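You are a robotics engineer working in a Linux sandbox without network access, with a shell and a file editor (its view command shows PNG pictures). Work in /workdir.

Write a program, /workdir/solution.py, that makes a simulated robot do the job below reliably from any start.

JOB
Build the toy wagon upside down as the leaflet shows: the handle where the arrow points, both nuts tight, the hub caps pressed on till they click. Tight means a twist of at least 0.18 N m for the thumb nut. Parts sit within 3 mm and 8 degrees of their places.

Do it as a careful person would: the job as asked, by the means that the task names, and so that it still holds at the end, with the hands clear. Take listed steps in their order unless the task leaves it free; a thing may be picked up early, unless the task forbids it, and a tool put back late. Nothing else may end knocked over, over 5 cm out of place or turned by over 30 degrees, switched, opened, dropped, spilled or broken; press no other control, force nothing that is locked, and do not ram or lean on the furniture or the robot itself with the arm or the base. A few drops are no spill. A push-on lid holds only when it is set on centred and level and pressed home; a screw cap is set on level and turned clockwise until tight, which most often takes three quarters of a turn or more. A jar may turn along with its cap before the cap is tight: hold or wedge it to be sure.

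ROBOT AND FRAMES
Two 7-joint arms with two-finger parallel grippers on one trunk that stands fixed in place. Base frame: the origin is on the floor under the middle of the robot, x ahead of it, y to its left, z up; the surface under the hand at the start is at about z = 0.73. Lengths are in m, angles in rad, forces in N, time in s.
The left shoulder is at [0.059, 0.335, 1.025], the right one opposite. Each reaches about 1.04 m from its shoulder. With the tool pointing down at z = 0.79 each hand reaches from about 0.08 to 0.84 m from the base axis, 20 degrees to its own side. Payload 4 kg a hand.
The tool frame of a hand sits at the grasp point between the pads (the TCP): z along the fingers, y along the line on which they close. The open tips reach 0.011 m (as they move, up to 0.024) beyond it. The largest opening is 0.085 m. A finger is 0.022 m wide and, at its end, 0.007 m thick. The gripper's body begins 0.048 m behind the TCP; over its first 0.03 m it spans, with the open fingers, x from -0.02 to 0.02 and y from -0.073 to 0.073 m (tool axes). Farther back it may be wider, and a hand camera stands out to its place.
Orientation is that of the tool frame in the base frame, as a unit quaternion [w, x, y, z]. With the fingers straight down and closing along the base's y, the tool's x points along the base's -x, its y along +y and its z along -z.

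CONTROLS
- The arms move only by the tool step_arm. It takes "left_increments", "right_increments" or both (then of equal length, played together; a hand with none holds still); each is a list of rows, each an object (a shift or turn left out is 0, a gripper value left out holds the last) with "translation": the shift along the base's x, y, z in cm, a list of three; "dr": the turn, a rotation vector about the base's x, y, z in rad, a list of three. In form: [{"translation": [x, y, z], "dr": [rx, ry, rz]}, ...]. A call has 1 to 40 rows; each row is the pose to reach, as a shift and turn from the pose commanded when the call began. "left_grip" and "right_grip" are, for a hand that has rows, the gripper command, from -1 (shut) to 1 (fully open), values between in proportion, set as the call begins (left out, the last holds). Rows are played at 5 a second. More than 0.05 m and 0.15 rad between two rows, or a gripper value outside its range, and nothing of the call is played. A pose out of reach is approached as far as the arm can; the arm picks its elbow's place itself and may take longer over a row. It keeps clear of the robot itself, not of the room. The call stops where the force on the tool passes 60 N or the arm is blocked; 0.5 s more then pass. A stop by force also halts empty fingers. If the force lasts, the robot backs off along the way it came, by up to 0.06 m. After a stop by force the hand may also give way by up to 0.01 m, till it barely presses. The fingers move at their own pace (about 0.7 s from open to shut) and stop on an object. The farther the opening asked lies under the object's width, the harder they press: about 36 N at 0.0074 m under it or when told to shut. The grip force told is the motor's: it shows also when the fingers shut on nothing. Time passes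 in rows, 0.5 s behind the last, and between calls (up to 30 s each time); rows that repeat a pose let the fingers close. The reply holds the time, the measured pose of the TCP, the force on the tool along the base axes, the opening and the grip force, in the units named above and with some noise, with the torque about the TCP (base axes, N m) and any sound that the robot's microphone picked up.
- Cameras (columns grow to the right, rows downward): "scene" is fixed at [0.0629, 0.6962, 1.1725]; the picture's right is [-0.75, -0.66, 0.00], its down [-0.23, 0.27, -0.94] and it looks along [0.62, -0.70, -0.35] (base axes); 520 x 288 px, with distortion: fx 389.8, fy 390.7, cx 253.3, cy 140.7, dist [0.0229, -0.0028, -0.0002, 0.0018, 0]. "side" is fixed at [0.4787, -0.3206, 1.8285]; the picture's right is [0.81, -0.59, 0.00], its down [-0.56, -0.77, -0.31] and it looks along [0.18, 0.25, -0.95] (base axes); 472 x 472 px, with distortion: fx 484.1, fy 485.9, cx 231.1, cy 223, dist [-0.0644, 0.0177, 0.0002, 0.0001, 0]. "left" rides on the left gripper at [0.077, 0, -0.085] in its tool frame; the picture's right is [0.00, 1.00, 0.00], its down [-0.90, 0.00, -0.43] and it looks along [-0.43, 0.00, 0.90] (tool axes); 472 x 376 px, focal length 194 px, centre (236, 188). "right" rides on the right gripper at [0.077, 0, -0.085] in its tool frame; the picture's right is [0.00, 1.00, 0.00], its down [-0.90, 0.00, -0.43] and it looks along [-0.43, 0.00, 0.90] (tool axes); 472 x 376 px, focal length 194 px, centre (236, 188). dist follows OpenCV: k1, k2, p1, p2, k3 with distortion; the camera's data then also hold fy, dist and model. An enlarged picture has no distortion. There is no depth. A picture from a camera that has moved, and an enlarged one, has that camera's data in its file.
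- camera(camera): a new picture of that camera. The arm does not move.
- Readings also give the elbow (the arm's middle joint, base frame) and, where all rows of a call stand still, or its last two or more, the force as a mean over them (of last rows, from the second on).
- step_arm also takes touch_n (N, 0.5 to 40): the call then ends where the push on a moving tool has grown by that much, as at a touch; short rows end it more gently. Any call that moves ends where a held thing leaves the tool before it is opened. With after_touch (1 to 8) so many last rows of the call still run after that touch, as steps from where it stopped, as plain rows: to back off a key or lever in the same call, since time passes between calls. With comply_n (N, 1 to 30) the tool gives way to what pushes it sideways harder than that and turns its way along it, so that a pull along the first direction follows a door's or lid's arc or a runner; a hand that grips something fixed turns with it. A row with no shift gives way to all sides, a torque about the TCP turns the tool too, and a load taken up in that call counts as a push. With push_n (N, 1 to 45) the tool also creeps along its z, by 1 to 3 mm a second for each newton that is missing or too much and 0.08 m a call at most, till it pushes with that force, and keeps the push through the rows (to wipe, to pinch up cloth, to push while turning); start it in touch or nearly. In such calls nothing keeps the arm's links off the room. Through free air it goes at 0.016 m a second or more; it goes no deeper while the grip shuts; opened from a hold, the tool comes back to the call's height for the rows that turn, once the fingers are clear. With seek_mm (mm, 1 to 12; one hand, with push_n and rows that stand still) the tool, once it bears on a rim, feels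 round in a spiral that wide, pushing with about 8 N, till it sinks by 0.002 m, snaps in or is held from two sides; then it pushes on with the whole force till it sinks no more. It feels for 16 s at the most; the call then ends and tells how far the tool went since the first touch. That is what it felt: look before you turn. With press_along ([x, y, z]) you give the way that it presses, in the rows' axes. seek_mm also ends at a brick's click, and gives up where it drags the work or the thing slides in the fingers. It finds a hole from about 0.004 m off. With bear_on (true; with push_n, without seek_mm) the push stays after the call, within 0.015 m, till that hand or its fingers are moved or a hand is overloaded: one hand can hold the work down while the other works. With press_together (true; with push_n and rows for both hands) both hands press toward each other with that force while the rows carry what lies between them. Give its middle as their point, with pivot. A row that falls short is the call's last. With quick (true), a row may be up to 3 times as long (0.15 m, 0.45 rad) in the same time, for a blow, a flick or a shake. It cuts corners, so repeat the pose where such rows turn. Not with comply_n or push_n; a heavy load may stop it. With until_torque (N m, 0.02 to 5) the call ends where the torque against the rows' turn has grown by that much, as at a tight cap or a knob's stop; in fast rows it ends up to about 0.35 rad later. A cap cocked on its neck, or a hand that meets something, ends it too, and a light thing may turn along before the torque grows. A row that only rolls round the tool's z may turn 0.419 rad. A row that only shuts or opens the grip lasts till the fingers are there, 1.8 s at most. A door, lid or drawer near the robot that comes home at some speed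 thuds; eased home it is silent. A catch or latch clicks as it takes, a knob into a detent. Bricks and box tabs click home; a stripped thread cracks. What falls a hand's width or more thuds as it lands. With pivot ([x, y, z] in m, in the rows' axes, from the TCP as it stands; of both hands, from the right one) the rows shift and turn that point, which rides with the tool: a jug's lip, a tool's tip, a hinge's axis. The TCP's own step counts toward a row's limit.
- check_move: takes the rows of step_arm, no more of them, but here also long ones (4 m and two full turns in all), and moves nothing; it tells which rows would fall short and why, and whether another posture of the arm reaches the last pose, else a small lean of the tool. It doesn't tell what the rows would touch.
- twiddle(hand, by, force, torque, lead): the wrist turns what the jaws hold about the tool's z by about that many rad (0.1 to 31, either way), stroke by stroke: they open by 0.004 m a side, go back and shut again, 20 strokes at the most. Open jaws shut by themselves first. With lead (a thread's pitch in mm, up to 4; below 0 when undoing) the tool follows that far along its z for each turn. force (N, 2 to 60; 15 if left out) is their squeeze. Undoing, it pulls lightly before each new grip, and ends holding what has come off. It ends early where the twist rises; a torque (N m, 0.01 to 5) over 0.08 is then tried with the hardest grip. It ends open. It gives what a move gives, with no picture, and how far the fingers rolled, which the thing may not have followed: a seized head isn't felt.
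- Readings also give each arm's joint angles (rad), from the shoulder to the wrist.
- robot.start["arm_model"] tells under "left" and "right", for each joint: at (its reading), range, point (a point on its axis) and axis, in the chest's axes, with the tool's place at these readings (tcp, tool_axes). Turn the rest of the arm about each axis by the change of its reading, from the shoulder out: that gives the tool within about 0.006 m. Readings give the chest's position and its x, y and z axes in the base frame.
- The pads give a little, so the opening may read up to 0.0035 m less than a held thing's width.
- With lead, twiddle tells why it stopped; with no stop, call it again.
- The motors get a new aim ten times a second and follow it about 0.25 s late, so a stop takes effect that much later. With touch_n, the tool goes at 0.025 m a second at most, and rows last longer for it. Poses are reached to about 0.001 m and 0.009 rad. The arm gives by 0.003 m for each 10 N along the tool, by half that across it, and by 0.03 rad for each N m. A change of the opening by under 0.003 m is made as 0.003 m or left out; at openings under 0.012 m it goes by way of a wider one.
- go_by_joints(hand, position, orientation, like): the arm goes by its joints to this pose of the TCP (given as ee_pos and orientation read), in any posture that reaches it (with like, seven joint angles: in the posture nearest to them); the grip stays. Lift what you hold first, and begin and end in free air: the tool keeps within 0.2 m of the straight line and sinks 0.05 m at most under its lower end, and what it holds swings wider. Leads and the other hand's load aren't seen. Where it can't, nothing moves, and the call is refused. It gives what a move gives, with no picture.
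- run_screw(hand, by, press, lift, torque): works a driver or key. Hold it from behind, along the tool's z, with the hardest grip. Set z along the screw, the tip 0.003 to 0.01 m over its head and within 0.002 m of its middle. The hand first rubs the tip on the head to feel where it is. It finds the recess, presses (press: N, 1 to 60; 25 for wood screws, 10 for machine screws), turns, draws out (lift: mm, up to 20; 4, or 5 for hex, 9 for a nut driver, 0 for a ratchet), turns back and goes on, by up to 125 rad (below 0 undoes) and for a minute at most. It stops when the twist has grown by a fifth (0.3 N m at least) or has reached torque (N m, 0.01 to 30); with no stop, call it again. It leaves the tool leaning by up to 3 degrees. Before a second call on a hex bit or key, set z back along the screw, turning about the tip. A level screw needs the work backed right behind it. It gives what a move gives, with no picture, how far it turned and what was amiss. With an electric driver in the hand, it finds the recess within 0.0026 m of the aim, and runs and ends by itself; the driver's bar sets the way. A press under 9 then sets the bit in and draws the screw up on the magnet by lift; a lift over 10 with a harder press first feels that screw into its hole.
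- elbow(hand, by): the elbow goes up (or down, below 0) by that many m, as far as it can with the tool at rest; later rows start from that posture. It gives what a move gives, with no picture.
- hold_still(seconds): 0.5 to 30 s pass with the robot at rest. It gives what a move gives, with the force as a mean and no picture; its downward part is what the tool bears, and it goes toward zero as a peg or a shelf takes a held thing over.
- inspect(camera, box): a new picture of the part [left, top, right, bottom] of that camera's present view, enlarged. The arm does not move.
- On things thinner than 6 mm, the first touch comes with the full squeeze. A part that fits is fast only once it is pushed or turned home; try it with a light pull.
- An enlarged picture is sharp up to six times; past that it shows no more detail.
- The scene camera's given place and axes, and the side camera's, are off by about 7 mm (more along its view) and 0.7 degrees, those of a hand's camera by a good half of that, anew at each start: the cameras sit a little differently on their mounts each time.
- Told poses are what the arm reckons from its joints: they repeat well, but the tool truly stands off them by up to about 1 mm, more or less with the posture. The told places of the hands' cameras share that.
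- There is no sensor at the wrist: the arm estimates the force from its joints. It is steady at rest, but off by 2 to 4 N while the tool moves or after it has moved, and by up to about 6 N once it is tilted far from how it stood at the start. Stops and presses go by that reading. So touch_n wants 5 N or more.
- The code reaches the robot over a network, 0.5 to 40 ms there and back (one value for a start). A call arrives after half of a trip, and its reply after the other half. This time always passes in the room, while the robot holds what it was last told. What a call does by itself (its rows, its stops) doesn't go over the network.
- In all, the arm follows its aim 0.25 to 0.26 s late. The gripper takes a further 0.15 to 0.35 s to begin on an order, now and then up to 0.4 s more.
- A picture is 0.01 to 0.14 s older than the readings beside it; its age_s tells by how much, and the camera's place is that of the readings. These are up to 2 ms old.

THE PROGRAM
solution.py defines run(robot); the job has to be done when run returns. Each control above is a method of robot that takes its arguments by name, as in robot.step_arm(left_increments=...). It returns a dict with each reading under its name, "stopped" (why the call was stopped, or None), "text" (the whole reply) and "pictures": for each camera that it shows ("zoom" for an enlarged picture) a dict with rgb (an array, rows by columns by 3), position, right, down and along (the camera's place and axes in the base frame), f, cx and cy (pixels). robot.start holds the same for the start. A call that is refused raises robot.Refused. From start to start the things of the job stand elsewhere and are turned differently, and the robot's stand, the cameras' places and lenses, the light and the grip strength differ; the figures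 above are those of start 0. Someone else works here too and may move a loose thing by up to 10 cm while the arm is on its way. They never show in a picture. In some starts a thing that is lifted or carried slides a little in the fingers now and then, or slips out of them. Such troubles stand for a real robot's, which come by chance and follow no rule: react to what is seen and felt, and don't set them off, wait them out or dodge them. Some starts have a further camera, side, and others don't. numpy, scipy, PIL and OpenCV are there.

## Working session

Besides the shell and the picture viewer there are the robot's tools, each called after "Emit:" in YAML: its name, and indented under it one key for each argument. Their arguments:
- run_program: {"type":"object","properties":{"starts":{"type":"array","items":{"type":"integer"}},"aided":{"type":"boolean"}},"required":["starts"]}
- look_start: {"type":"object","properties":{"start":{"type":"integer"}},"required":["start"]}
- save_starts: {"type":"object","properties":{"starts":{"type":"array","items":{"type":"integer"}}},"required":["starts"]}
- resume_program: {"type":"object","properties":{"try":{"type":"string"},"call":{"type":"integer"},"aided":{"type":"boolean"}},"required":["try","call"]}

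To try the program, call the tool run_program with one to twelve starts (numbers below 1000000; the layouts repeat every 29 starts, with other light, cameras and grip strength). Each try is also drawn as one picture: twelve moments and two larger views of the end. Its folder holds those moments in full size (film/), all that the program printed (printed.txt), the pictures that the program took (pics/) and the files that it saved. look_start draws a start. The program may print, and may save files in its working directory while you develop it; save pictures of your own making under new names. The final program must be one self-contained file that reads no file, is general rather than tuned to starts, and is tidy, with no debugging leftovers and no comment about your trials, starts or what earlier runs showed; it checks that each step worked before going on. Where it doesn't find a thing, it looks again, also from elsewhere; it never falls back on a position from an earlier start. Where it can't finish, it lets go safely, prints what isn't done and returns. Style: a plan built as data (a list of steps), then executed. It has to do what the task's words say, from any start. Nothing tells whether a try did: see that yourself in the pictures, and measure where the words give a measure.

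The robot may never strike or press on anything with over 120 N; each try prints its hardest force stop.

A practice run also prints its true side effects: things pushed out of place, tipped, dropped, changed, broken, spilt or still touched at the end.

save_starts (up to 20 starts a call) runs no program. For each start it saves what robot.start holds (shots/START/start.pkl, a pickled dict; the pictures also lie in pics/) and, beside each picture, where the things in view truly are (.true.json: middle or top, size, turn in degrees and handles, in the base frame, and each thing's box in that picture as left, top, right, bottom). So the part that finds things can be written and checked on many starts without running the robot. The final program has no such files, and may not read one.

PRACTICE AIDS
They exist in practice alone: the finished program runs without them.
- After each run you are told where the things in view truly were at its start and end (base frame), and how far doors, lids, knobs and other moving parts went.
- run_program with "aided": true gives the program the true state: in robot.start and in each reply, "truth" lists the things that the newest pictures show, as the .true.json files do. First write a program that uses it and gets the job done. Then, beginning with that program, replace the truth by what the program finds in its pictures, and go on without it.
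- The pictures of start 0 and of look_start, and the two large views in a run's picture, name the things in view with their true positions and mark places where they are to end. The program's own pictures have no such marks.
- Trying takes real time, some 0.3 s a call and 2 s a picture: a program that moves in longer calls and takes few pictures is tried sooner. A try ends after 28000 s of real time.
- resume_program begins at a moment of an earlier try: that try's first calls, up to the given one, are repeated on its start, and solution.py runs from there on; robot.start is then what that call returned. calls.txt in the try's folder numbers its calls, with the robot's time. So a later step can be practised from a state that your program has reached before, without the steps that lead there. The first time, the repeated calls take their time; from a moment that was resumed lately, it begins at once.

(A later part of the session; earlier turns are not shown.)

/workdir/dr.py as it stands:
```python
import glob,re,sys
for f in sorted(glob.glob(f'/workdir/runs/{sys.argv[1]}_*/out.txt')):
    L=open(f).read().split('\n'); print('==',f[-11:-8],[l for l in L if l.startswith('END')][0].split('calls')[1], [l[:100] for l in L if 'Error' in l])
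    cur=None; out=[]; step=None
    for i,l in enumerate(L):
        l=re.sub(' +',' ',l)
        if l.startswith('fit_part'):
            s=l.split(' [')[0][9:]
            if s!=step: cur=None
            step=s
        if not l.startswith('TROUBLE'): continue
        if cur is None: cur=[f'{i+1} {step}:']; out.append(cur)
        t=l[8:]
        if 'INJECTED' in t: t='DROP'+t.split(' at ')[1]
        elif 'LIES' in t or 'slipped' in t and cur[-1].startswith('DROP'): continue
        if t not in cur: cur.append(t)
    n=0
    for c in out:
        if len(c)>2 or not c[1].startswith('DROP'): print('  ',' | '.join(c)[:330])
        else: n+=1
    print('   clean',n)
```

Emit:
run_program:
  starts: [148,149,150,151,152,153,154,155,156,157,158,159]
  aided: true

```text
start 148: the program ran to its end; ended at 803 s after 519 calls; force stops 0; side effects: none; picture: runs/033_start148/film.png
truly, at the start (base frame, m): wagon bed middle [0.675, -0.025, 0.778], turned -78.0 degrees; axle beam middle [0.522, 0.243, 0.747], turned -98.0 degrees; wagon wheel middle [0.706, 0.256, 0.764], turned -161.0 degrees; wagon wheel middle [0.727, 0.193, 0.764], turned -161.0 degrees; thick washer middle [0.846, -0.208, 0.74], turned -101.0 degrees; axle beam middle [0.546, -0.293, 0.747], turned -86.0 degrees; wagon wheel middle [0.74, -0.181, 0.764], turned -3.0 degrees; wagon wheel middle [0.737, -0.247, 0.764], turned -3.0 degrees; thick washer middle [0.836, -0.257, 0.74], turned -101.0 degrees; wagon handle middle [0.824, 0.281, 0.736], turned -3.0 degrees; hub cap middle [0.594, 0.089, 0.739], turned -52.0 degrees; hub cap middle [0.573, 0.232, 0.739], turned -64.0 degrees; thumb nut middle [0.596, -0.382, 0.737], turned -113.0 degrees; hub cap middle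 [0.623, -0.206, 0.739], turned -72.0 degrees; hub cap middle [0.564, -0.16, 0.739], turned -120.0 degrees; thumb nut middle [0.808, -0.327, 0.737], turned -72.0 degrees
truly, at the end (base frame, m): wagon bed middle [0.599, -0.02, 0.778], turned -86.0 degrees; axle beam middle [0.529, -0.024, 0.787], turned -86.0 degrees; wagon wheel middle [0.706, 0.256, 0.764], turned -161.0 degrees; wagon wheel middle [0.727, 0.193, 0.764], turned -161.0 degrees; thick washer middle [0.53, -0.024, 0.802], turned -59.0 degrees; axle beam middle [0.669, -0.015, 0.787], turned -87.0 degrees; wagon wheel middle [0.741, -0.182, 0.764], turned -1.0 degrees; wagon wheel middle [0.741, -0.247, 0.764], turned 177.0 degrees; thick washer middle [0.669, -0.015, 0.816], turned -51.0 degrees; wagon handle middle [0.74, -0.011, 0.798], turned -86.0 degrees; hub cap middle [0.59, 0.139, 0.739], turned -42.0 degrees; hub cap middle [0.573, 0.232, 0.739], turned -64.0 degrees; thumb nut middle [0.706, -0.266, 0.745], turned -96.0 degrees; hub cap middle [0.623, -0.206, 0.739], turned -72.0 degrees; hub cap middle [0.564, -0.16, 0.739], turned -120.0 degrees; thumb nut middle [0.529, -0.024, 0.817], turned 21.0 degrees

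start 149: the program ran to its end; ended at 673 s after 455 calls; force stops 0; side effects: none; picture: runs/033_start149/film.png
truly, at the start (base frame, m): wagon bed middle [0.68, -0.023, 0.778], turned -128.0 degrees; axle beam middle [0.526, 0.283, 0.747], turned -89.0 degrees; wagon wheel middle [0.744, 0.224, 0.764], turned 166.0 degrees; wagon wheel middle [0.728, 0.16, 0.764], turned 166.0 degrees; thick washer middle [0.84, -0.247, 0.74], turned -85.0 degrees; axle beam middle [0.516, -0.26, 0.747], turned -84.0 degrees; wagon wheel middle [0.706, -0.21, 0.764], turned 8.0 degrees; wagon wheel middle [0.715, -0.275, 0.764], turned 8.0 degrees; thick washer middle [0.844, -0.297, 0.74], turned -85.0 degrees; wagon handle middle [0.829, 0.196, 0.736], turned 1.0 degrees; hub cap middle [0.652, 0.209, 0.739], turned -95.0 degrees; hub cap middle [0.638, 0.31, 0.739], turned -94.0 degrees; thumb nut middle [0.655, -0.397, 0.737], turned -105.0 degrees; hub cap middle [0.624, -0.178, 0.739], turned -56.0 degrees; hub cap middle [0.645, -0.292, 0.739], turned -109.0 degrees; thumb nut middle [0.781, -0.325, 0.737], turned -74.0 degrees
truly, at the end (base frame, m): wagon bed middle [0.597, -0.011, 0.778], turned -94.0 degrees; axle beam middle [0.527, -0.006, 0.787], turned -94.0 degrees; wagon wheel middle [0.744, 0.224, 0.764], turned 166.0 degrees; wagon wheel middle [0.728, 0.16, 0.764], turned 166.0 degrees; thick washer middle [0.527, -0.005, 0.802], turned -48.0 degrees; axle beam middle [0.667, -0.016, 0.787], turned -94.0 degrees; wagon wheel middle [0.706, -0.21, 0.764], turned 8.0 degrees; wagon wheel middle [0.715, -0.275, 0.764], turned 8.0 degrees; thick washer middle [0.667, -0.016, 0.816], turned -102.0 degrees; wagon handle middle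 [0.737, -0.021, 0.798], turned -94.0 degrees; hub cap middle [0.652, 0.209, 0.739], turned -95.0 degrees; hub cap middle [0.638, 0.31, 0.739], turned -94.0 degrees; thumb nut middle [0.527, -0.006, 0.817], turned 86.0 degrees; hub cap middle [0.624, -0.178, 0.739], turned -56.0 degrees; hub cap middle [0.646, -0.292, 0.739], turned -110.0 degrees; thumb nut middle [0.667, -0.015, 0.829], turned 30.0 degrees

start 150: the program ran to its end; ended at 657 s after 452 calls; force stops 0; side effects: none; picture: runs/033_start150/film.png
truly, at the start (base frame, m): wagon bed middle [0.671, 0.016, 0.778], turned -124.0 degrees; axle beam middle [0.542, 0.237, 0.747], turned -100.0 degrees; wagon wheel middle [0.739, 0.251, 0.764], turned 164.0 degrees; wagon wheel middle [0.72, 0.188, 0.764], turned 164.0 degrees; thick washer middle [0.932, -0.169, 0.74], turned -105.0 degrees; axle beam middle [0.573, -0.307, 0.747], turned -108.0 degrees; wagon wheel middle [0.736, -0.19, 0.764], turned 1.0 degrees; wagon wheel middle [0.737, -0.256, 0.764], turned 1.0 degrees; thick washer middle [0.919, -0.217, 0.74], turned -105.0 degrees; wagon handle middle [0.897, 0.232, 0.736], turned -3.0 degrees; hub cap middle [0.654, 0.186, 0.739], turned -89.0 degrees; hub cap middle [0.598, 0.225, 0.739], turned -122.0 degrees; thumb nut middle [0.643, -0.359, 0.737], turned -76.0 degrees; hub cap middle [0.741, -0.128, 0.739], turned -89.0 degrees; hub cap middle [0.59, -0.162, 0.739], turned -89.0 degrees; thumb nut middle [0.791, -0.339, 0.737], turned -120.0 degrees
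truly, at the end (base frame, m): wagon bed middle [0.598, -0.021, 0.778], turned -96.0 degrees; axle beam middle [0.528, -0.014, 0.787], turned -96.0 degrees; wagon wheel middle [0.739, 0.251, 0.764], turned 164.0 degrees; wagon wheel middle [0.72, 0.188, 0.764], turned 164.0 degrees; thick washer middle [0.528, -0.015, 0.802], turned -29.0 degrees; axle beam middle [0.667, -0.028, 0.787], turned -96.0 degrees; wagon wheel middle [0.736, -0.19, 0.764], turned 1.0 degrees; wagon wheel middle [0.737, -0.256, 0.764], turned 1.0 degrees; thick washer middle [0.667, -0.028, 0.816], turned -60.0 degrees; wagon handle middle [0.738, -0.036, 0.798], turned -96.0 degrees; hub cap middle [0.654, 0.186, 0.739], turned -89.0 degrees; hub cap middle [0.598, 0.225, 0.739], turned -122.0 degrees; thumb nut middle [0.528, -0.014, 0.817], turned -159.0 degrees; hub cap middle [0.741, -0.128, 0.739], turned -89.0 degrees; hub cap middle [0.59, -0.162, 0.739], turned -89.0 degrees; thumb nut middle [0.667, -0.028, 0.829], turned -25.0 degrees

start 151: the program ran to its end; ended at 743 s after 507 calls; force stops 0; side effects: none; picture: runs/033_start151/film.png
truly, at the start (base frame, m): wagon bed middle [0.647, -0.034, 0.778], turned -87.0 degrees; axle beam middle [0.53, 0.186, 0.747], turned -76.0 degrees; wagon wheel middle [0.707, 0.235, 0.764], turned 176.0 degrees; wagon wheel middle [0.703, 0.169, 0.764], turned 176.0 degrees; thick washer middle [0.822, -0.168, 0.74], turned -97.0 degrees; axle beam middle [0.553, -0.265, 0.747], turned -103.0 degrees; wagon wheel middle [0.724, -0.218, 0.764], turned 18.0 degrees; wagon wheel middle [0.745, -0.281, 0.764], turned 18.0 degrees; thick washer middle [0.816, -0.218, 0.74], turned -97.0 degrees; wagon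 handle middle [0.8, 0.16, 0.736], turned 4.0 degrees; hub cap middle [0.604, 0.089, 0.739], turned -85.0 degrees; hub cap middle [0.756, 0.306, 0.739], turned -78.0 degrees; thumb nut middle [0.608, -0.367, 0.737], turned -104.0 degrees; hub cap middle [0.682, -0.15, 0.739], turned -104.0 degrees; hub cap middle [0.523, -0.149, 0.739], turned -60.0 degrees; thumb nut middle [0.674, -0.401, 0.737], turned -58.0 degrees
truly, at the end (base frame, m):

start 152: the program ran to its end; ended at 886 s after 589 calls; force stops 0; side effects: none; picture: runs/033_start152/film.png
truly, at the start (base frame, m): wagon bed middle [0.644, 0.032, 0.778], turned -115.0 degrees; axle beam middle [0.567, 0.225, 0.747], turned -114.0 degrees; wagon wheel middle [0.723, 0.249, 0.764], turned -167.0 degrees; wagon wheel middle [0.738, 0.185, 0.764], turned -167.0 degrees; thick washer middle [0.805, -0.158, 0.74], turned -81.0 degrees; axle beam middle [0.587, -0.175, 0.747], turned -89.0 degrees; wagon wheel middle [0.728, -0.129, 0.764], turned -16.0 degrees; wagon wheel middle [0.71, -0.193, 0.764], turned -16.0 degrees; thick washer middle [0.813, -0.208, 0.74], turned -81.0 degrees; wagon handle middle [0.848, 0.102, 0.736], turned 3.0 degrees; hub cap middle [0.634, 0.222, 0.739], turned -80.0 degrees; hub cap middle [0.634, 0.267, 0.739], turned -114.0 degrees; thumb nut middle [0.602, -0.324, 0.737], turned -92.0 degrees; hub cap middle [0.648, -0.12, 0.739], turned -83.0 degrees; hub cap middle [0.655, -0.283, 0.739], turned -93.0 degrees; thumb nut middle [0.706, -0.266, 0.737], turned -94.0 degrees
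truly, at the end (base frame, m): wagon bed middle [0.597, -0.012, 0.778], turned -89.0 degrees; axle beam middle [0.527, -0.013, 0.787], turned -90.0 degrees; wagon wheel middle [0.723, 0.249, 0.764], turned -167.0 degrees; wagon wheel middle [0.738, 0.185, 0.764], turned -167.0 degrees; thick washer middle [0.667, -0.011, 0.816], turned -73.0 degrees; axle beam middle [0.666, -0.011, 0.787], turned -89.0 degrees; wagon wheel middle [0.729, -0.129, 0.764], turned -16.0 degrees; wagon wheel middle [0.71, -0.193, 0.764], turned -16.0 degrees; thick washer middle [0.526, -0.012, 0.802], turned -41.0 degrees; wagon handle middle [0.738, -0.013, 0.798], turned -91.0 degrees; hub cap middle [0.634, 0.222, 0.739], turned -80.0 degrees; hub cap middle [0.634, 0.267, 0.739], turned -114.0 degrees; thumb nut middle [0.527, -0.012, 0.817], turned -18.0 degrees; hub cap middle [0.622, -0.17, 0.739], turned -84.0 degrees; hub cap middle [0.655, -0.283, 0.739], turned -93.0 degrees; thumb nut middle [0.595, -0.107, 0.743], turned 52.0 degrees

start 153: the program ran to its end; ended at 927 s after 573 calls; force stops 0; side effects: none; picture: runs/033_start153/film.png
truly, at the start (base frame, m): wagon bed middle [0.645, -0.02, 0.778], turned -96.0 degrees; axle beam middle [0.584, 0.152, 0.747], turned -112.0 degrees; wagon wheel middle [0.731, 0.24, 0.764], turned -177.0 degrees; wagon wheel middle [0.735, 0.174, 0.764], turned -177.0 degrees; thick washer middle [0.865, -0.196, 0.74], turned -71.0 degrees; axle beam middle [0.561, -0.243, 0.747], turned -93.0 degrees; wagon wheel middle [0.742, -0.227, 0.764], turned -31.0 degrees; wagon wheel middle [0.708, -0.284, 0.764], turned -31.0 degrees; thick washer middle [0.881, -0.243, 0.74], turned -71.0 degrees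; wagon handle middle [0.861, 0.111, 0.736], turned 13.0 degrees; hub cap middle [0.763, 0.101, 0.739], turned -114.0 degrees; hub cap middle [0.576, 0.297, 0.739], turned -115.0 degrees; thumb nut middle [0.613, -0.367, 0.737], turned -121.0 degrees; hub cap middle [0.713, -0.159, 0.739], turned -95.0 degrees; hub cap middle [0.629, -0.24, 0.739], turned -58.0 degrees; thumb nut middle [0.709, -0.39, 0.737], turned -82.0 degrees
truly, at the end (base frame, m): wagon bed middle [0.598, -0.013, 0.778], turned -89.0 degrees; axle beam middle [0.667, -0.012, 0.787], turned -89.0 degrees; wagon wheel middle [0.731, 0.24, 0.764], turned -177.0 degrees; wagon wheel middle [0.735, 0.174, 0.764], turned -177.0 degrees; thick washer middle [0.528, -0.015, 0.802], turned 75.0 degrees; axle beam middle [0.528, -0.015, 0.787], turned -90.0 degrees; wagon wheel middle [0.742, -0.227, 0.764], turned -31.0 degrees; wagon wheel middle [0.708, -0.284, 0.764], turned -31.0 degrees; thick washer middle [0.668, -0.012, 0.816], turned -70.0 degrees; wagon handle middle [0.739, -0.012, 0.798], turned -89.0 degrees; hub cap middle [0.763, 0.101, 0.739], turned -114.0 degrees; hub cap middle [0.576, 0.297, 0.739], turned -115.0 degrees; thumb nut middle [0.651, -0.379, 0.743], turned 0.0 degrees; hub cap middle [0.713, -0.159, 0.739], turned -95.0 degrees; hub cap middle [0.629, -0.24, 0.739], turned -58.0 degrees; thumb nut middle [0.528, -0.014, 0.817], turned 12.0 degrees

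start 154: the program ran to its end; ended at 764 s after 562 calls; force stops 0; side effects: none; picture: runs/033_start154/film.png
truly, at the start (base frame, m): wagon bed middle [0.643, 0.004, 0.778], turned -91.0 degrees; axle beam middle [0.595, 0.241, 0.747], turned -82.0 degrees; wagon wheel middle [0.713, 0.274, 0.764], turned -174.0 degrees; wagon wheel middle [0.72, 0.208, 0.764], turned -174.0 degrees; thick washer middle [0.827, -0.076, 0.74], turned -124.0 degrees; axle beam middle [0.535, -0.249, 0.747], turned -97.0 degrees; wagon wheel middle [0.733, -0.195, 0.764], turned 3.0 degrees; wagon wheel middle [0.736, -0.261, 0.764], turned 3.0 degrees; thick washer middle [0.799, -0.117, 0.74], turned -124.0 degrees; wagon handle middle [0.832, 0.272, 0.736], turned 20.0 degrees; hub cap middle [0.71, 0.105, 0.739], turned -121.0 degrees; hub cap middle [0.656, 0.138, 0.739], turned -108.0 degrees; thumb nut middle [0.594, -0.254, 0.737], turned -58.0 degrees; hub cap middle [0.597, -0.154, 0.739], turned -68.0 degrees; hub cap middle [0.609, -0.308, 0.739], turned -84.0 degrees; thumb nut middle [0.608, -0.396, 0.737], turned -115.0 degrees
truly, at the end (base frame, m): wagon bed middle [0.597, -0.018, 0.778], turned -91.0 degrees; axle beam middle [0.667, -0.019, 0.787], turned -91.0 degrees; wagon wheel middle [0.713, 0.274, 0.764], turned -174.0 degrees; wagon wheel middle [0.72, 0.208, 0.764], turned -174.0 degrees; thick washer middle [0.667, -0.019, 0.816], turned -125.0 degrees; axle beam middle [0.527, -0.016, 0.787], turned -92.0 degrees; wagon wheel middle [0.733, -0.195, 0.764], turned 3.0 degrees; wagon wheel middle [0.736, -0.261, 0.764], turned 3.0 degrees; thick washer middle [0.528, -0.016, 0.802], turned -101.0 degrees; wagon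 handle middle [0.738, -0.021, 0.798], turned -92.0 degrees; hub cap middle [0.71, 0.35, 0.739], turned -71.0 degrees; hub cap middle [0.656, 0.138, 0.739], turned -108.0 degrees; thumb nut middle [0.532, -0.042, 0.81], turned 30.0 degrees; hub cap middle [0.597, -0.154, 0.739], turned -68.0 degrees; hub cap middle [0.609, -0.308, 0.739], turned -84.0 degrees; thumb nut middle [0.527, -0.016, 0.817], turned -36.0 degrees

start 155: the program ran to its end; ended at 877 s after 562 calls; force stops 0; side effects: none; picture: runs/033_start155/film.png
truly, at the start (base frame, m): wagon bed middle [0.656, -0.041, 0.778], turned -107.0 degrees; axle beam middle [0.595, 0.302, 0.747], turned -83.0 degrees; wagon wheel middle [0.74, 0.319, 0.764], turned 173.0 degrees; wagon wheel middle [0.732, 0.253, 0.764], turned 173.0 degrees; thick washer middle [0.841, -0.182, 0.74], turned -62.0 degrees; axle beam middle [0.587, -0.254, 0.747], turned -85.0 degrees; wagon wheel middle [0.708, -0.203, 0.764], turned 4.0 degrees; wagon wheel middle [0.712, -0.269, 0.764], turned 4.0 degrees; thick washer middle [0.864, -0.226, 0.74], turned -62.0 degrees; wagon handle middle [0.869, 0.158, 0.736], turned 33.0 degrees; hub cap middle [0.635, 0.148, 0.739], turned -60.0 degrees; hub cap middle [0.644, 0.257, 0.739], turned -95.0 degrees; thumb nut middle [0.652, -0.37, 0.737], turned -98.0 degrees; hub cap middle [0.53, -0.167, 0.739], turned -66.0 degrees; hub cap middle [0.649, -0.253, 0.739], turned -70.0 degrees; thumb nut middle [0.792, -0.342, 0.737], turned -119.0 degrees
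truly, at the end (base frame, m): wagon bed middle [0.598, -0.011, 0.778], turned -94.0 degrees; axle beam middle [0.668, -0.016, 0.787], turned -94.0 degrees; wagon wheel middle [0.74, 0.319, 0.764], turned 173.0 degrees; wagon wheel middle [0.732, 0.253, 0.764], turned 173.0 degrees; thick washer middle [0.527, -0.006, 0.802], turned 61.0 degrees; axle beam middle [0.528, -0.006, 0.787], turned -94.0 degrees; wagon wheel middle [0.708, -0.203, 0.764], turned 4.0 degrees; wagon wheel middle [0.712, -0.269, 0.764], turned 4.0 degrees; thick washer middle [0.668, -0.016, 0.816], turned 63.0 degrees; wagon handle middle [0.738, -0.021, 0.798], turned -94.0 degrees; hub cap middle [0.635, 0.148, 0.739], turned -60.0 degrees; hub cap middle [0.644, 0.257, 0.739], turned -95.0 degrees; thumb nut middle [0.668, -0.016, 0.829], turned 87.0 degrees; hub cap middle [0.53, -0.167, 0.739], turned -66.0 degrees; hub cap middle [0.649, -0.253, 0.739], turned -70.0 degrees; thumb nut middle [0.677, -0.11, 0.737], turned -87.0 degrees

start 156: the program ran to its end; ended at 778 s after 514 calls; force stops 0; side effects: none; picture: runs/033_start156/film.png
truly, at the start (base frame, m): wagon bed middle [0.682, -0.03, 0.778], turned -90.0 degrees; axle beam middle [0.541, 0.161, 0.747], turned -105.0 degrees; wagon wheel middle [0.703, 0.209, 0.764], turned -176.0 degrees; wagon wheel middle [0.707, 0.144, 0.764], turned -176.0 degrees; thick washer middle [0.857, -0.075, 0.74], turned -82.0 degrees; axle beam middle [0.524, -0.247, 0.747], turned -100.0 degrees; wagon wheel middle [0.747, -0.185, 0.764], turned 0.0 degrees; wagon wheel middle [0.747, -0.251, 0.764], turned 0.0 degrees; thick washer middle [0.864, -0.124, 0.74], turned -82.0 degrees; wagon handle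 middle [0.822, 0.269, 0.736], turned -7.0 degrees; hub cap middle [0.604, 0.149, 0.739], turned -108.0 degrees; hub cap middle [0.673, 0.297, 0.739], turned -83.0 degrees; thumb nut middle [0.583, -0.306, 0.737], turned -110.0 degrees; hub cap middle [0.666, -0.217, 0.739], turned -119.0 degrees; hub cap middle [0.667, -0.175, 0.739], turned -90.0 degrees; thumb nut middle [0.833, -0.369, 0.737], turned -99.0 degrees
truly, at the end (base frame, m): wagon bed middle [0.597, -0.017, 0.778], turned -91.0 degrees; axle beam middle [0.528, -0.016, 0.787], turned -91.0 degrees; wagon wheel middle [0.703, 0.209, 0.764], turned -176.0 degrees; wagon wheel middle [0.707, 0.144, 0.764], turned -176.0 degrees; thick washer middle [0.668, -0.018, 0.816], turned -114.0 degrees; axle beam middle [0.668, -0.018, 0.787], turned -91.0 degrees; wagon wheel middle [0.747, -0.185, 0.764], turned 0.0 degrees; wagon wheel middle [0.747, -0.251, 0.764], turned 0.0 degrees; thick washer middle [0.528, -0.015, 0.802], turned -44.0 degrees; wagon handle middle [0.738, -0.02, 0.798], turned -92.0 degrees; hub cap middle [0.604, 0.149, 0.739], turned -108.0 degrees; hub cap middle [0.673, 0.297, 0.739], turned -83.0 degrees; thumb nut middle [0.656, -0.241, 0.737], turned -107.0 degrees; hub cap middle [0.666, -0.217, 0.739], turned -119.0 degrees; hub cap middle [0.667, -0.175, 0.739], turned -90.0 degrees; thumb nut middle [0.527, -0.016, 0.817], turned 14.0 degrees

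start 157: the program ran to its end; ended at 908 s after 567 calls; force stops 0; side effects: none; picture: runs/033_start157/film.png
truly, at the start (base frame, m): wagon bed middle [0.669, 0.021, 0.778], turned -117.0 degrees; axle beam middle [0.602, 0.283, 0.747], turned -86.0 degrees; wagon wheel middle [0.72, 0.325, 0.764], turned 176.0 degrees; wagon wheel middle [0.716, 0.259, 0.764], turned 176.0 degrees; thick washer middle [0.867, -0.177, 0.74], turned -107.0 degrees; axle beam middle [0.548, -0.273, 0.747], turned -98.0 degrees; wagon wheel middle [0.737, -0.225, 0.764], turned 8.0 degrees; wagon wheel middle [0.747, -0.29, 0.764], turned 8.0 degrees; thick washer middle [0.852, -0.225, 0.74], turned -107.0 degrees; wagon handle middle [0.847, 0.252, 0.736], turned 28.0 degrees; hub cap middle [0.697, 0.179, 0.739], turned -124.0 degrees; hub cap middle [0.539, 0.201, 0.739], turned -113.0 degrees; thumb nut middle [0.627, -0.361, 0.737], turned -104.0 degrees; hub cap middle [0.581, -0.158, 0.739], turned -125.0 degrees; hub cap middle [0.52, -0.172, 0.739], turned -106.0 degrees; thumb nut middle [0.682, -0.382, 0.737], turned -57.0 degrees
truly, at the end (base frame, m): wagon bed middle [0.598, -0.01, 0.778], turned -94.0 degrees; axle beam middle [0.668, -0.015, 0.787], turned -94.0 degrees; wagon wheel middle [0.72, 0.325, 0.764], turned 176.0 degrees; wagon wheel middle [0.716, 0.259, 0.764], turned 176.0 degrees; thick washer middle [0.529, -0.004, 0.802], turned -47.0 degrees; axle beam middle [0.529, -0.004, 0.787], turned -95.0 degrees; wagon wheel middle [0.737, -0.225, 0.764], turned 8.0 degrees; wagon wheel middle [0.747, -0.29, 0.764], turned 8.0 degrees; thick washer middle [0.669, -0.015, 0.816], turned -111.0 degrees; wagon handle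 middle [0.739, -0.022, 0.798], turned -95.0 degrees; hub cap middle [0.697, 0.179, 0.739], turned -124.0 degrees; hub cap middle [0.539, 0.201, 0.739], turned -113.0 degrees; thumb nut middle [0.528, -0.005, 0.817], turned 136.0 degrees; hub cap middle [0.581, -0.158, 0.739], turned -125.0 degrees; hub cap middle [0.52, -0.172, 0.739], turned -106.0 degrees; thumb nut middle [0.68, -0.41, 0.743], turned -180.0 degrees

start 158: the program ran to its end; ended at 850 s after 552 calls; force stops 0; side effects: none; picture: runs/033_start158/film.png
truly, at the start (base frame, m): wagon bed middle [0.647, -0.026, 0.778], turned -120.0 degrees; axle beam middle [0.58, 0.264, 0.747], turned -101.0 degrees; wagon wheel middle [0.744, 0.205, 0.764], turned 174.0 degrees; wagon wheel middle [0.737, 0.14, 0.764], turned 174.0 degrees; thick washer middle [0.879, -0.209, 0.74], turned -103.0 degrees; axle beam middle [0.563, -0.268, 0.747], turned -104.0 degrees; wagon wheel middle [0.72, -0.204, 0.764], turned -4.0 degrees; wagon wheel middle [0.715, -0.27, 0.764], turned -4.0 degrees; thick washer middle [0.868, -0.257, 0.74], turned -103.0 degrees; wagon handle middle [0.891, 0.133, 0.736], turned -20.0 degrees; hub cap middle [0.646, 0.207, 0.739], turned -62.0 degrees; hub cap middle [0.606, 0.158, 0.739], turned -121.0 degrees; thumb nut middle [0.624, -0.346, 0.737], turned -81.0 degrees; hub cap middle [0.579, -0.164, 0.739], turned -102.0 degrees; hub cap middle [0.637, -0.288, 0.739], turned -97.0 degrees; thumb nut middle [0.733, -0.38, 0.737], turned -68.0 degrees
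truly, at the end (base frame, m): wagon bed middle [0.598, -0.017, 0.778], turned -91.0 degrees; axle beam middle [0.528, -0.015, 0.787], turned -90.0 degrees; wagon wheel middle [0.744, 0.205, 0.764], turned 174.0 degrees; wagon wheel middle [0.737, 0.14, 0.764], turned 174.0 degrees; thick washer middle [0.528, -0.015, 0.802], turned -45.0 degrees; axle beam middle [0.668, -0.018, 0.787], turned -91.0 degrees; wagon wheel middle [0.72, -0.204, 0.764], turned -4.0 degrees; wagon wheel middle [0.715, -0.27, 0.764], turned -4.0 degrees; thick washer middle [0.669, -0.018, 0.819], turned -59.0 degrees; wagon handle middle [0.739, -0.026, 0.801], turned -96.0 degrees; hub cap middle [0.646, 0.207, 0.739], turned -62.0 degrees; hub cap middle [0.606, 0.158, 0.739], turned -121.0 degrees; thumb nut middle [0.649, -0.35, 0.743], turned 0.0 degrees; hub cap middle [0.579, -0.164, 0.739], turned -102.0 degrees; hub cap middle [0.637, -0.288, 0.739], turned -97.0 degrees; thumb nut middle [0.528, -0.016, 0.817], turned 20.0 degrees

start 159: the program ran to its end; ended at 825 s after 546 calls; force stops 0; side effects: none; picture: runs/033_start159/film.png
truly, at the start (base frame, m): wagon bed middle [0.644, -0.009, 0.778], turned -57.0 degrees; axle beam middle [0.535, 0.269, 0.747], turned -101.0 degrees; wagon wheel middle [0.72, 0.213, 0.764], turned -174.0 degrees; wagon wheel middle [0.727, 0.148, 0.764], turned -174.0 degrees; thick washer middle [0.85, -0.153, 0.74], turned -75.0 degrees; axle beam middle [0.571, -0.23, 0.747], turned -95.0 degrees; wagon wheel middle [0.733, -0.222, 0.764], turned 2.0 degrees; wagon wheel middle [0.735, -0.288, 0.764], turned 2.0 degrees; thick washer middle [0.863, -0.201, 0.74], turned -75.0 degrees; wagon handle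 middle [0.829, 0.28, 0.736], turned 3.0 degrees; hub cap middle [0.622, 0.227, 0.739], turned -122.0 degrees; hub cap middle [0.68, 0.307, 0.739], turned -73.0 degrees; thumb nut middle [0.576, -0.379, 0.737], turned -79.0 degrees; hub cap middle [0.663, -0.191, 0.739], turned -69.0 degrees; hub cap middle [0.624, -0.301, 0.739], turned -104.0 degrees; thumb nut middle [0.651, -0.406, 0.737], turned -113.0 degrees
truly, at the end (base frame, m): wagon bed middle [0.599, -0.02, 0.778], turned -86.0 degrees; axle beam middle [0.529, -0.025, 0.787], turned -86.0 degrees; wagon wheel middle [0.72, 0.213, 0.764], turned -174.0 degrees; wagon wheel middle [0.727, 0.148, 0.764], turned -174.0 degrees; thick washer middle [0.529, -0.025, 0.802], turned 68.0 degrees; axle beam middle [0.669, -0.015, 0.787], turned -86.0 degrees; wagon wheel middle [0.733, -0.222, 0.764], turned 2.0 degrees; wagon wheel middle [0.735, -0.288, 0.764], turned 2.0 degrees; thick washer middle [0.668, -0.015, 0.816], turned -68.0 degrees; wagon handle middle [0.739, -0.011, 0.798], turned -86.0 degrees; hub cap middle [0.622, 0.227, 0.739], turned -122.0 degrees; hub cap middle [0.68, 0.307, 0.739], turned -73.0 degrees; thumb nut middle [0.668, -0.015, 0.829], turned -12.0 degrees; hub cap middle [0.663, -0.191, 0.739], turned -69.0 degrees; hub cap middle [0.624, -0.301, 0.739], turned -104.0 degrees; thumb nut middle [0.529, -0.024, 0.817], turned -29.0 degrees
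```

```bash
cd /workdir && sed -i 's/\[:330\]/[:520]/' dr.py && python dr.py 033; tail -3 runs/033_start151/out.txt | cut -c1-200
```

```text
== 148  519 cpu 177 real 1313 []
   277 rear nut: | DROP[ 547.4 -125.8 836.1] | DROP[528.5 -24.7 855.4]
   414 front nut: | pick the nut lies otherwise than it seemed | line_up the nut slipped out of the fingers | DROP[ 676.9 -280. 778.7] | DROP[ 671.8 -129.2 854.2] | GAVE UP front nut
   clean 1
== 149  455 cpu 133 real 1105 []
   111 rear beam: | pick the beam is not where it was seen
   307 rear nut: | DROP[ 587.4 -187.4 825. ] | DROP[546. -59. 849.3]
   399 front nut: | DROP[675.7 -53.5 863.2] | DROP[ 692.2 -133. 842.2]
   clean 1
== 150  452 cpu 130 real 1083 []
   275 rear nut: | DROP[538. -42.6 849.6] | pick the nut is not where it was seen | DROP[520.1 -69.7 845.3]
   391 front nut: | DROP[ 740. -350.4 819.2] | DROP[636.2 -56.1 868.2]
   clean 1
== 151  507 cpu 168 real 1237 []
   297 rear nut: | line_up the nut slipped out of the fingers | pick the nut lies otherwise than it seemed | DROP[ 587. -169.7 828.9] | GAVE UP rear nut
   383 front nut: | pick the nut lies otherwise than it seemed | DROP[669.1 -14.7 867.3] | GAVE UP front nut
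   clean 1
== 152  589 cpu 223 real 1497 []
   360 rear nut: | DROP[526.9 -13.9 856.3] | DROP[526.1 -10.9 855.4]
   455 front nut: | pick the nut lies otherwise than it seemed | DROP[ 710. -349.2 818.5] | DROP[636.7 -41. 898. ] | GAVE UP front nut
   clean 1
== 153  573 cpu 217 real 1501 []
   282 rear nut: | DROP[ 612. -366.8 798.8] | DROP[528.3 -3.9 855.2]
   386 front nut: | pick the nut lies otherwise than it seemed | fit_part no hand can take the nut the right way | DROP[667.3 -15.4 868.5] | GAVE UP front nut
   clean 1
== 154  562 cpu 224 real 1351 []
   287 rear nut: | DROP[ 594.5 -252.8 819.1] | DROP[528. -15.3 855.6]
   411 front nut: | pick the nut is not where it was seen | fit_part no nut is in sight | GAVE UP front nut
   clean 1
== 155  562 cpu 209 real 1433 []
   298 rear nut: | DROP[526.7 -5.2 855.5] | DROP[560.2 -59.5 851.7] | pick the nut lies otherwise than it seemed | GAVE UP rear nut
   465 front nut: | DROP[667.9 -16.5 867.7] | DROP[ 710.1 -349.3 828.9]
   clean 1
== 156  514 cpu 159 real 1253 []
   135 front handle: | pick the handle slipped out of the fingers
   282 rear nut: | DROP[ 557.7 -174.8 830.5] | DROP[ 830.6 -370. 778.5]
   419 front nut: | pick the nut lies otherwise than it seemed | pick the nut slipped out of the fingers | DROP[ 660.1 -131.8 853.1] | GAVE UP front nut
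   clean 1
== 157  567 cpu 213 real 1484 []
   255 rear nut: | DROP[529.3 -3.5 855.4] | DROP[529. -3.6 855.2] | pick the nut lies otherwise than it seemed
   403 front nut: | pick the nut lies otherwise than it seemed | GAVE UP front nut
   clean 1
== 158  552 cpu 183 real 1392 []
   111 rear beam: | pick the beam is not where it was seen
   182 front handle: | set_down the handle slipped out of the fingers
   325 rear nut: | DROP[ 624.1 -346. 798.9] | pick the nut lies otherwise than it seemed | DROP[ 587.8 -111.5 845.3]
   449 front nut: | DROP[ 620.8 -380.6 818.5] | DROP[668.2 -14.3 867.4] | pick the nut lies otherwise than it seemed | GAVE UP front nut
   clean 1
== 159  546 cpu 169 real 1347 []
   326 rear nut: | DROP[ 555.7 -226.4 817.9] | DROP[ 542.5 -132.5 836. ]
   434 front nut: | DROP[ 529.6 -290.3 828.8] | DROP[637.6 -46.1 898. ]
   clean 1
  exam13 front nut on=False sup 0.24 n 192 off [ 0.   0.2 -0.5] [-0.  0.  0.]
TROUBLE GAVE UP front nut
END 23:07:49 23:28:26 calls 507 cpu 168 real 1237
```

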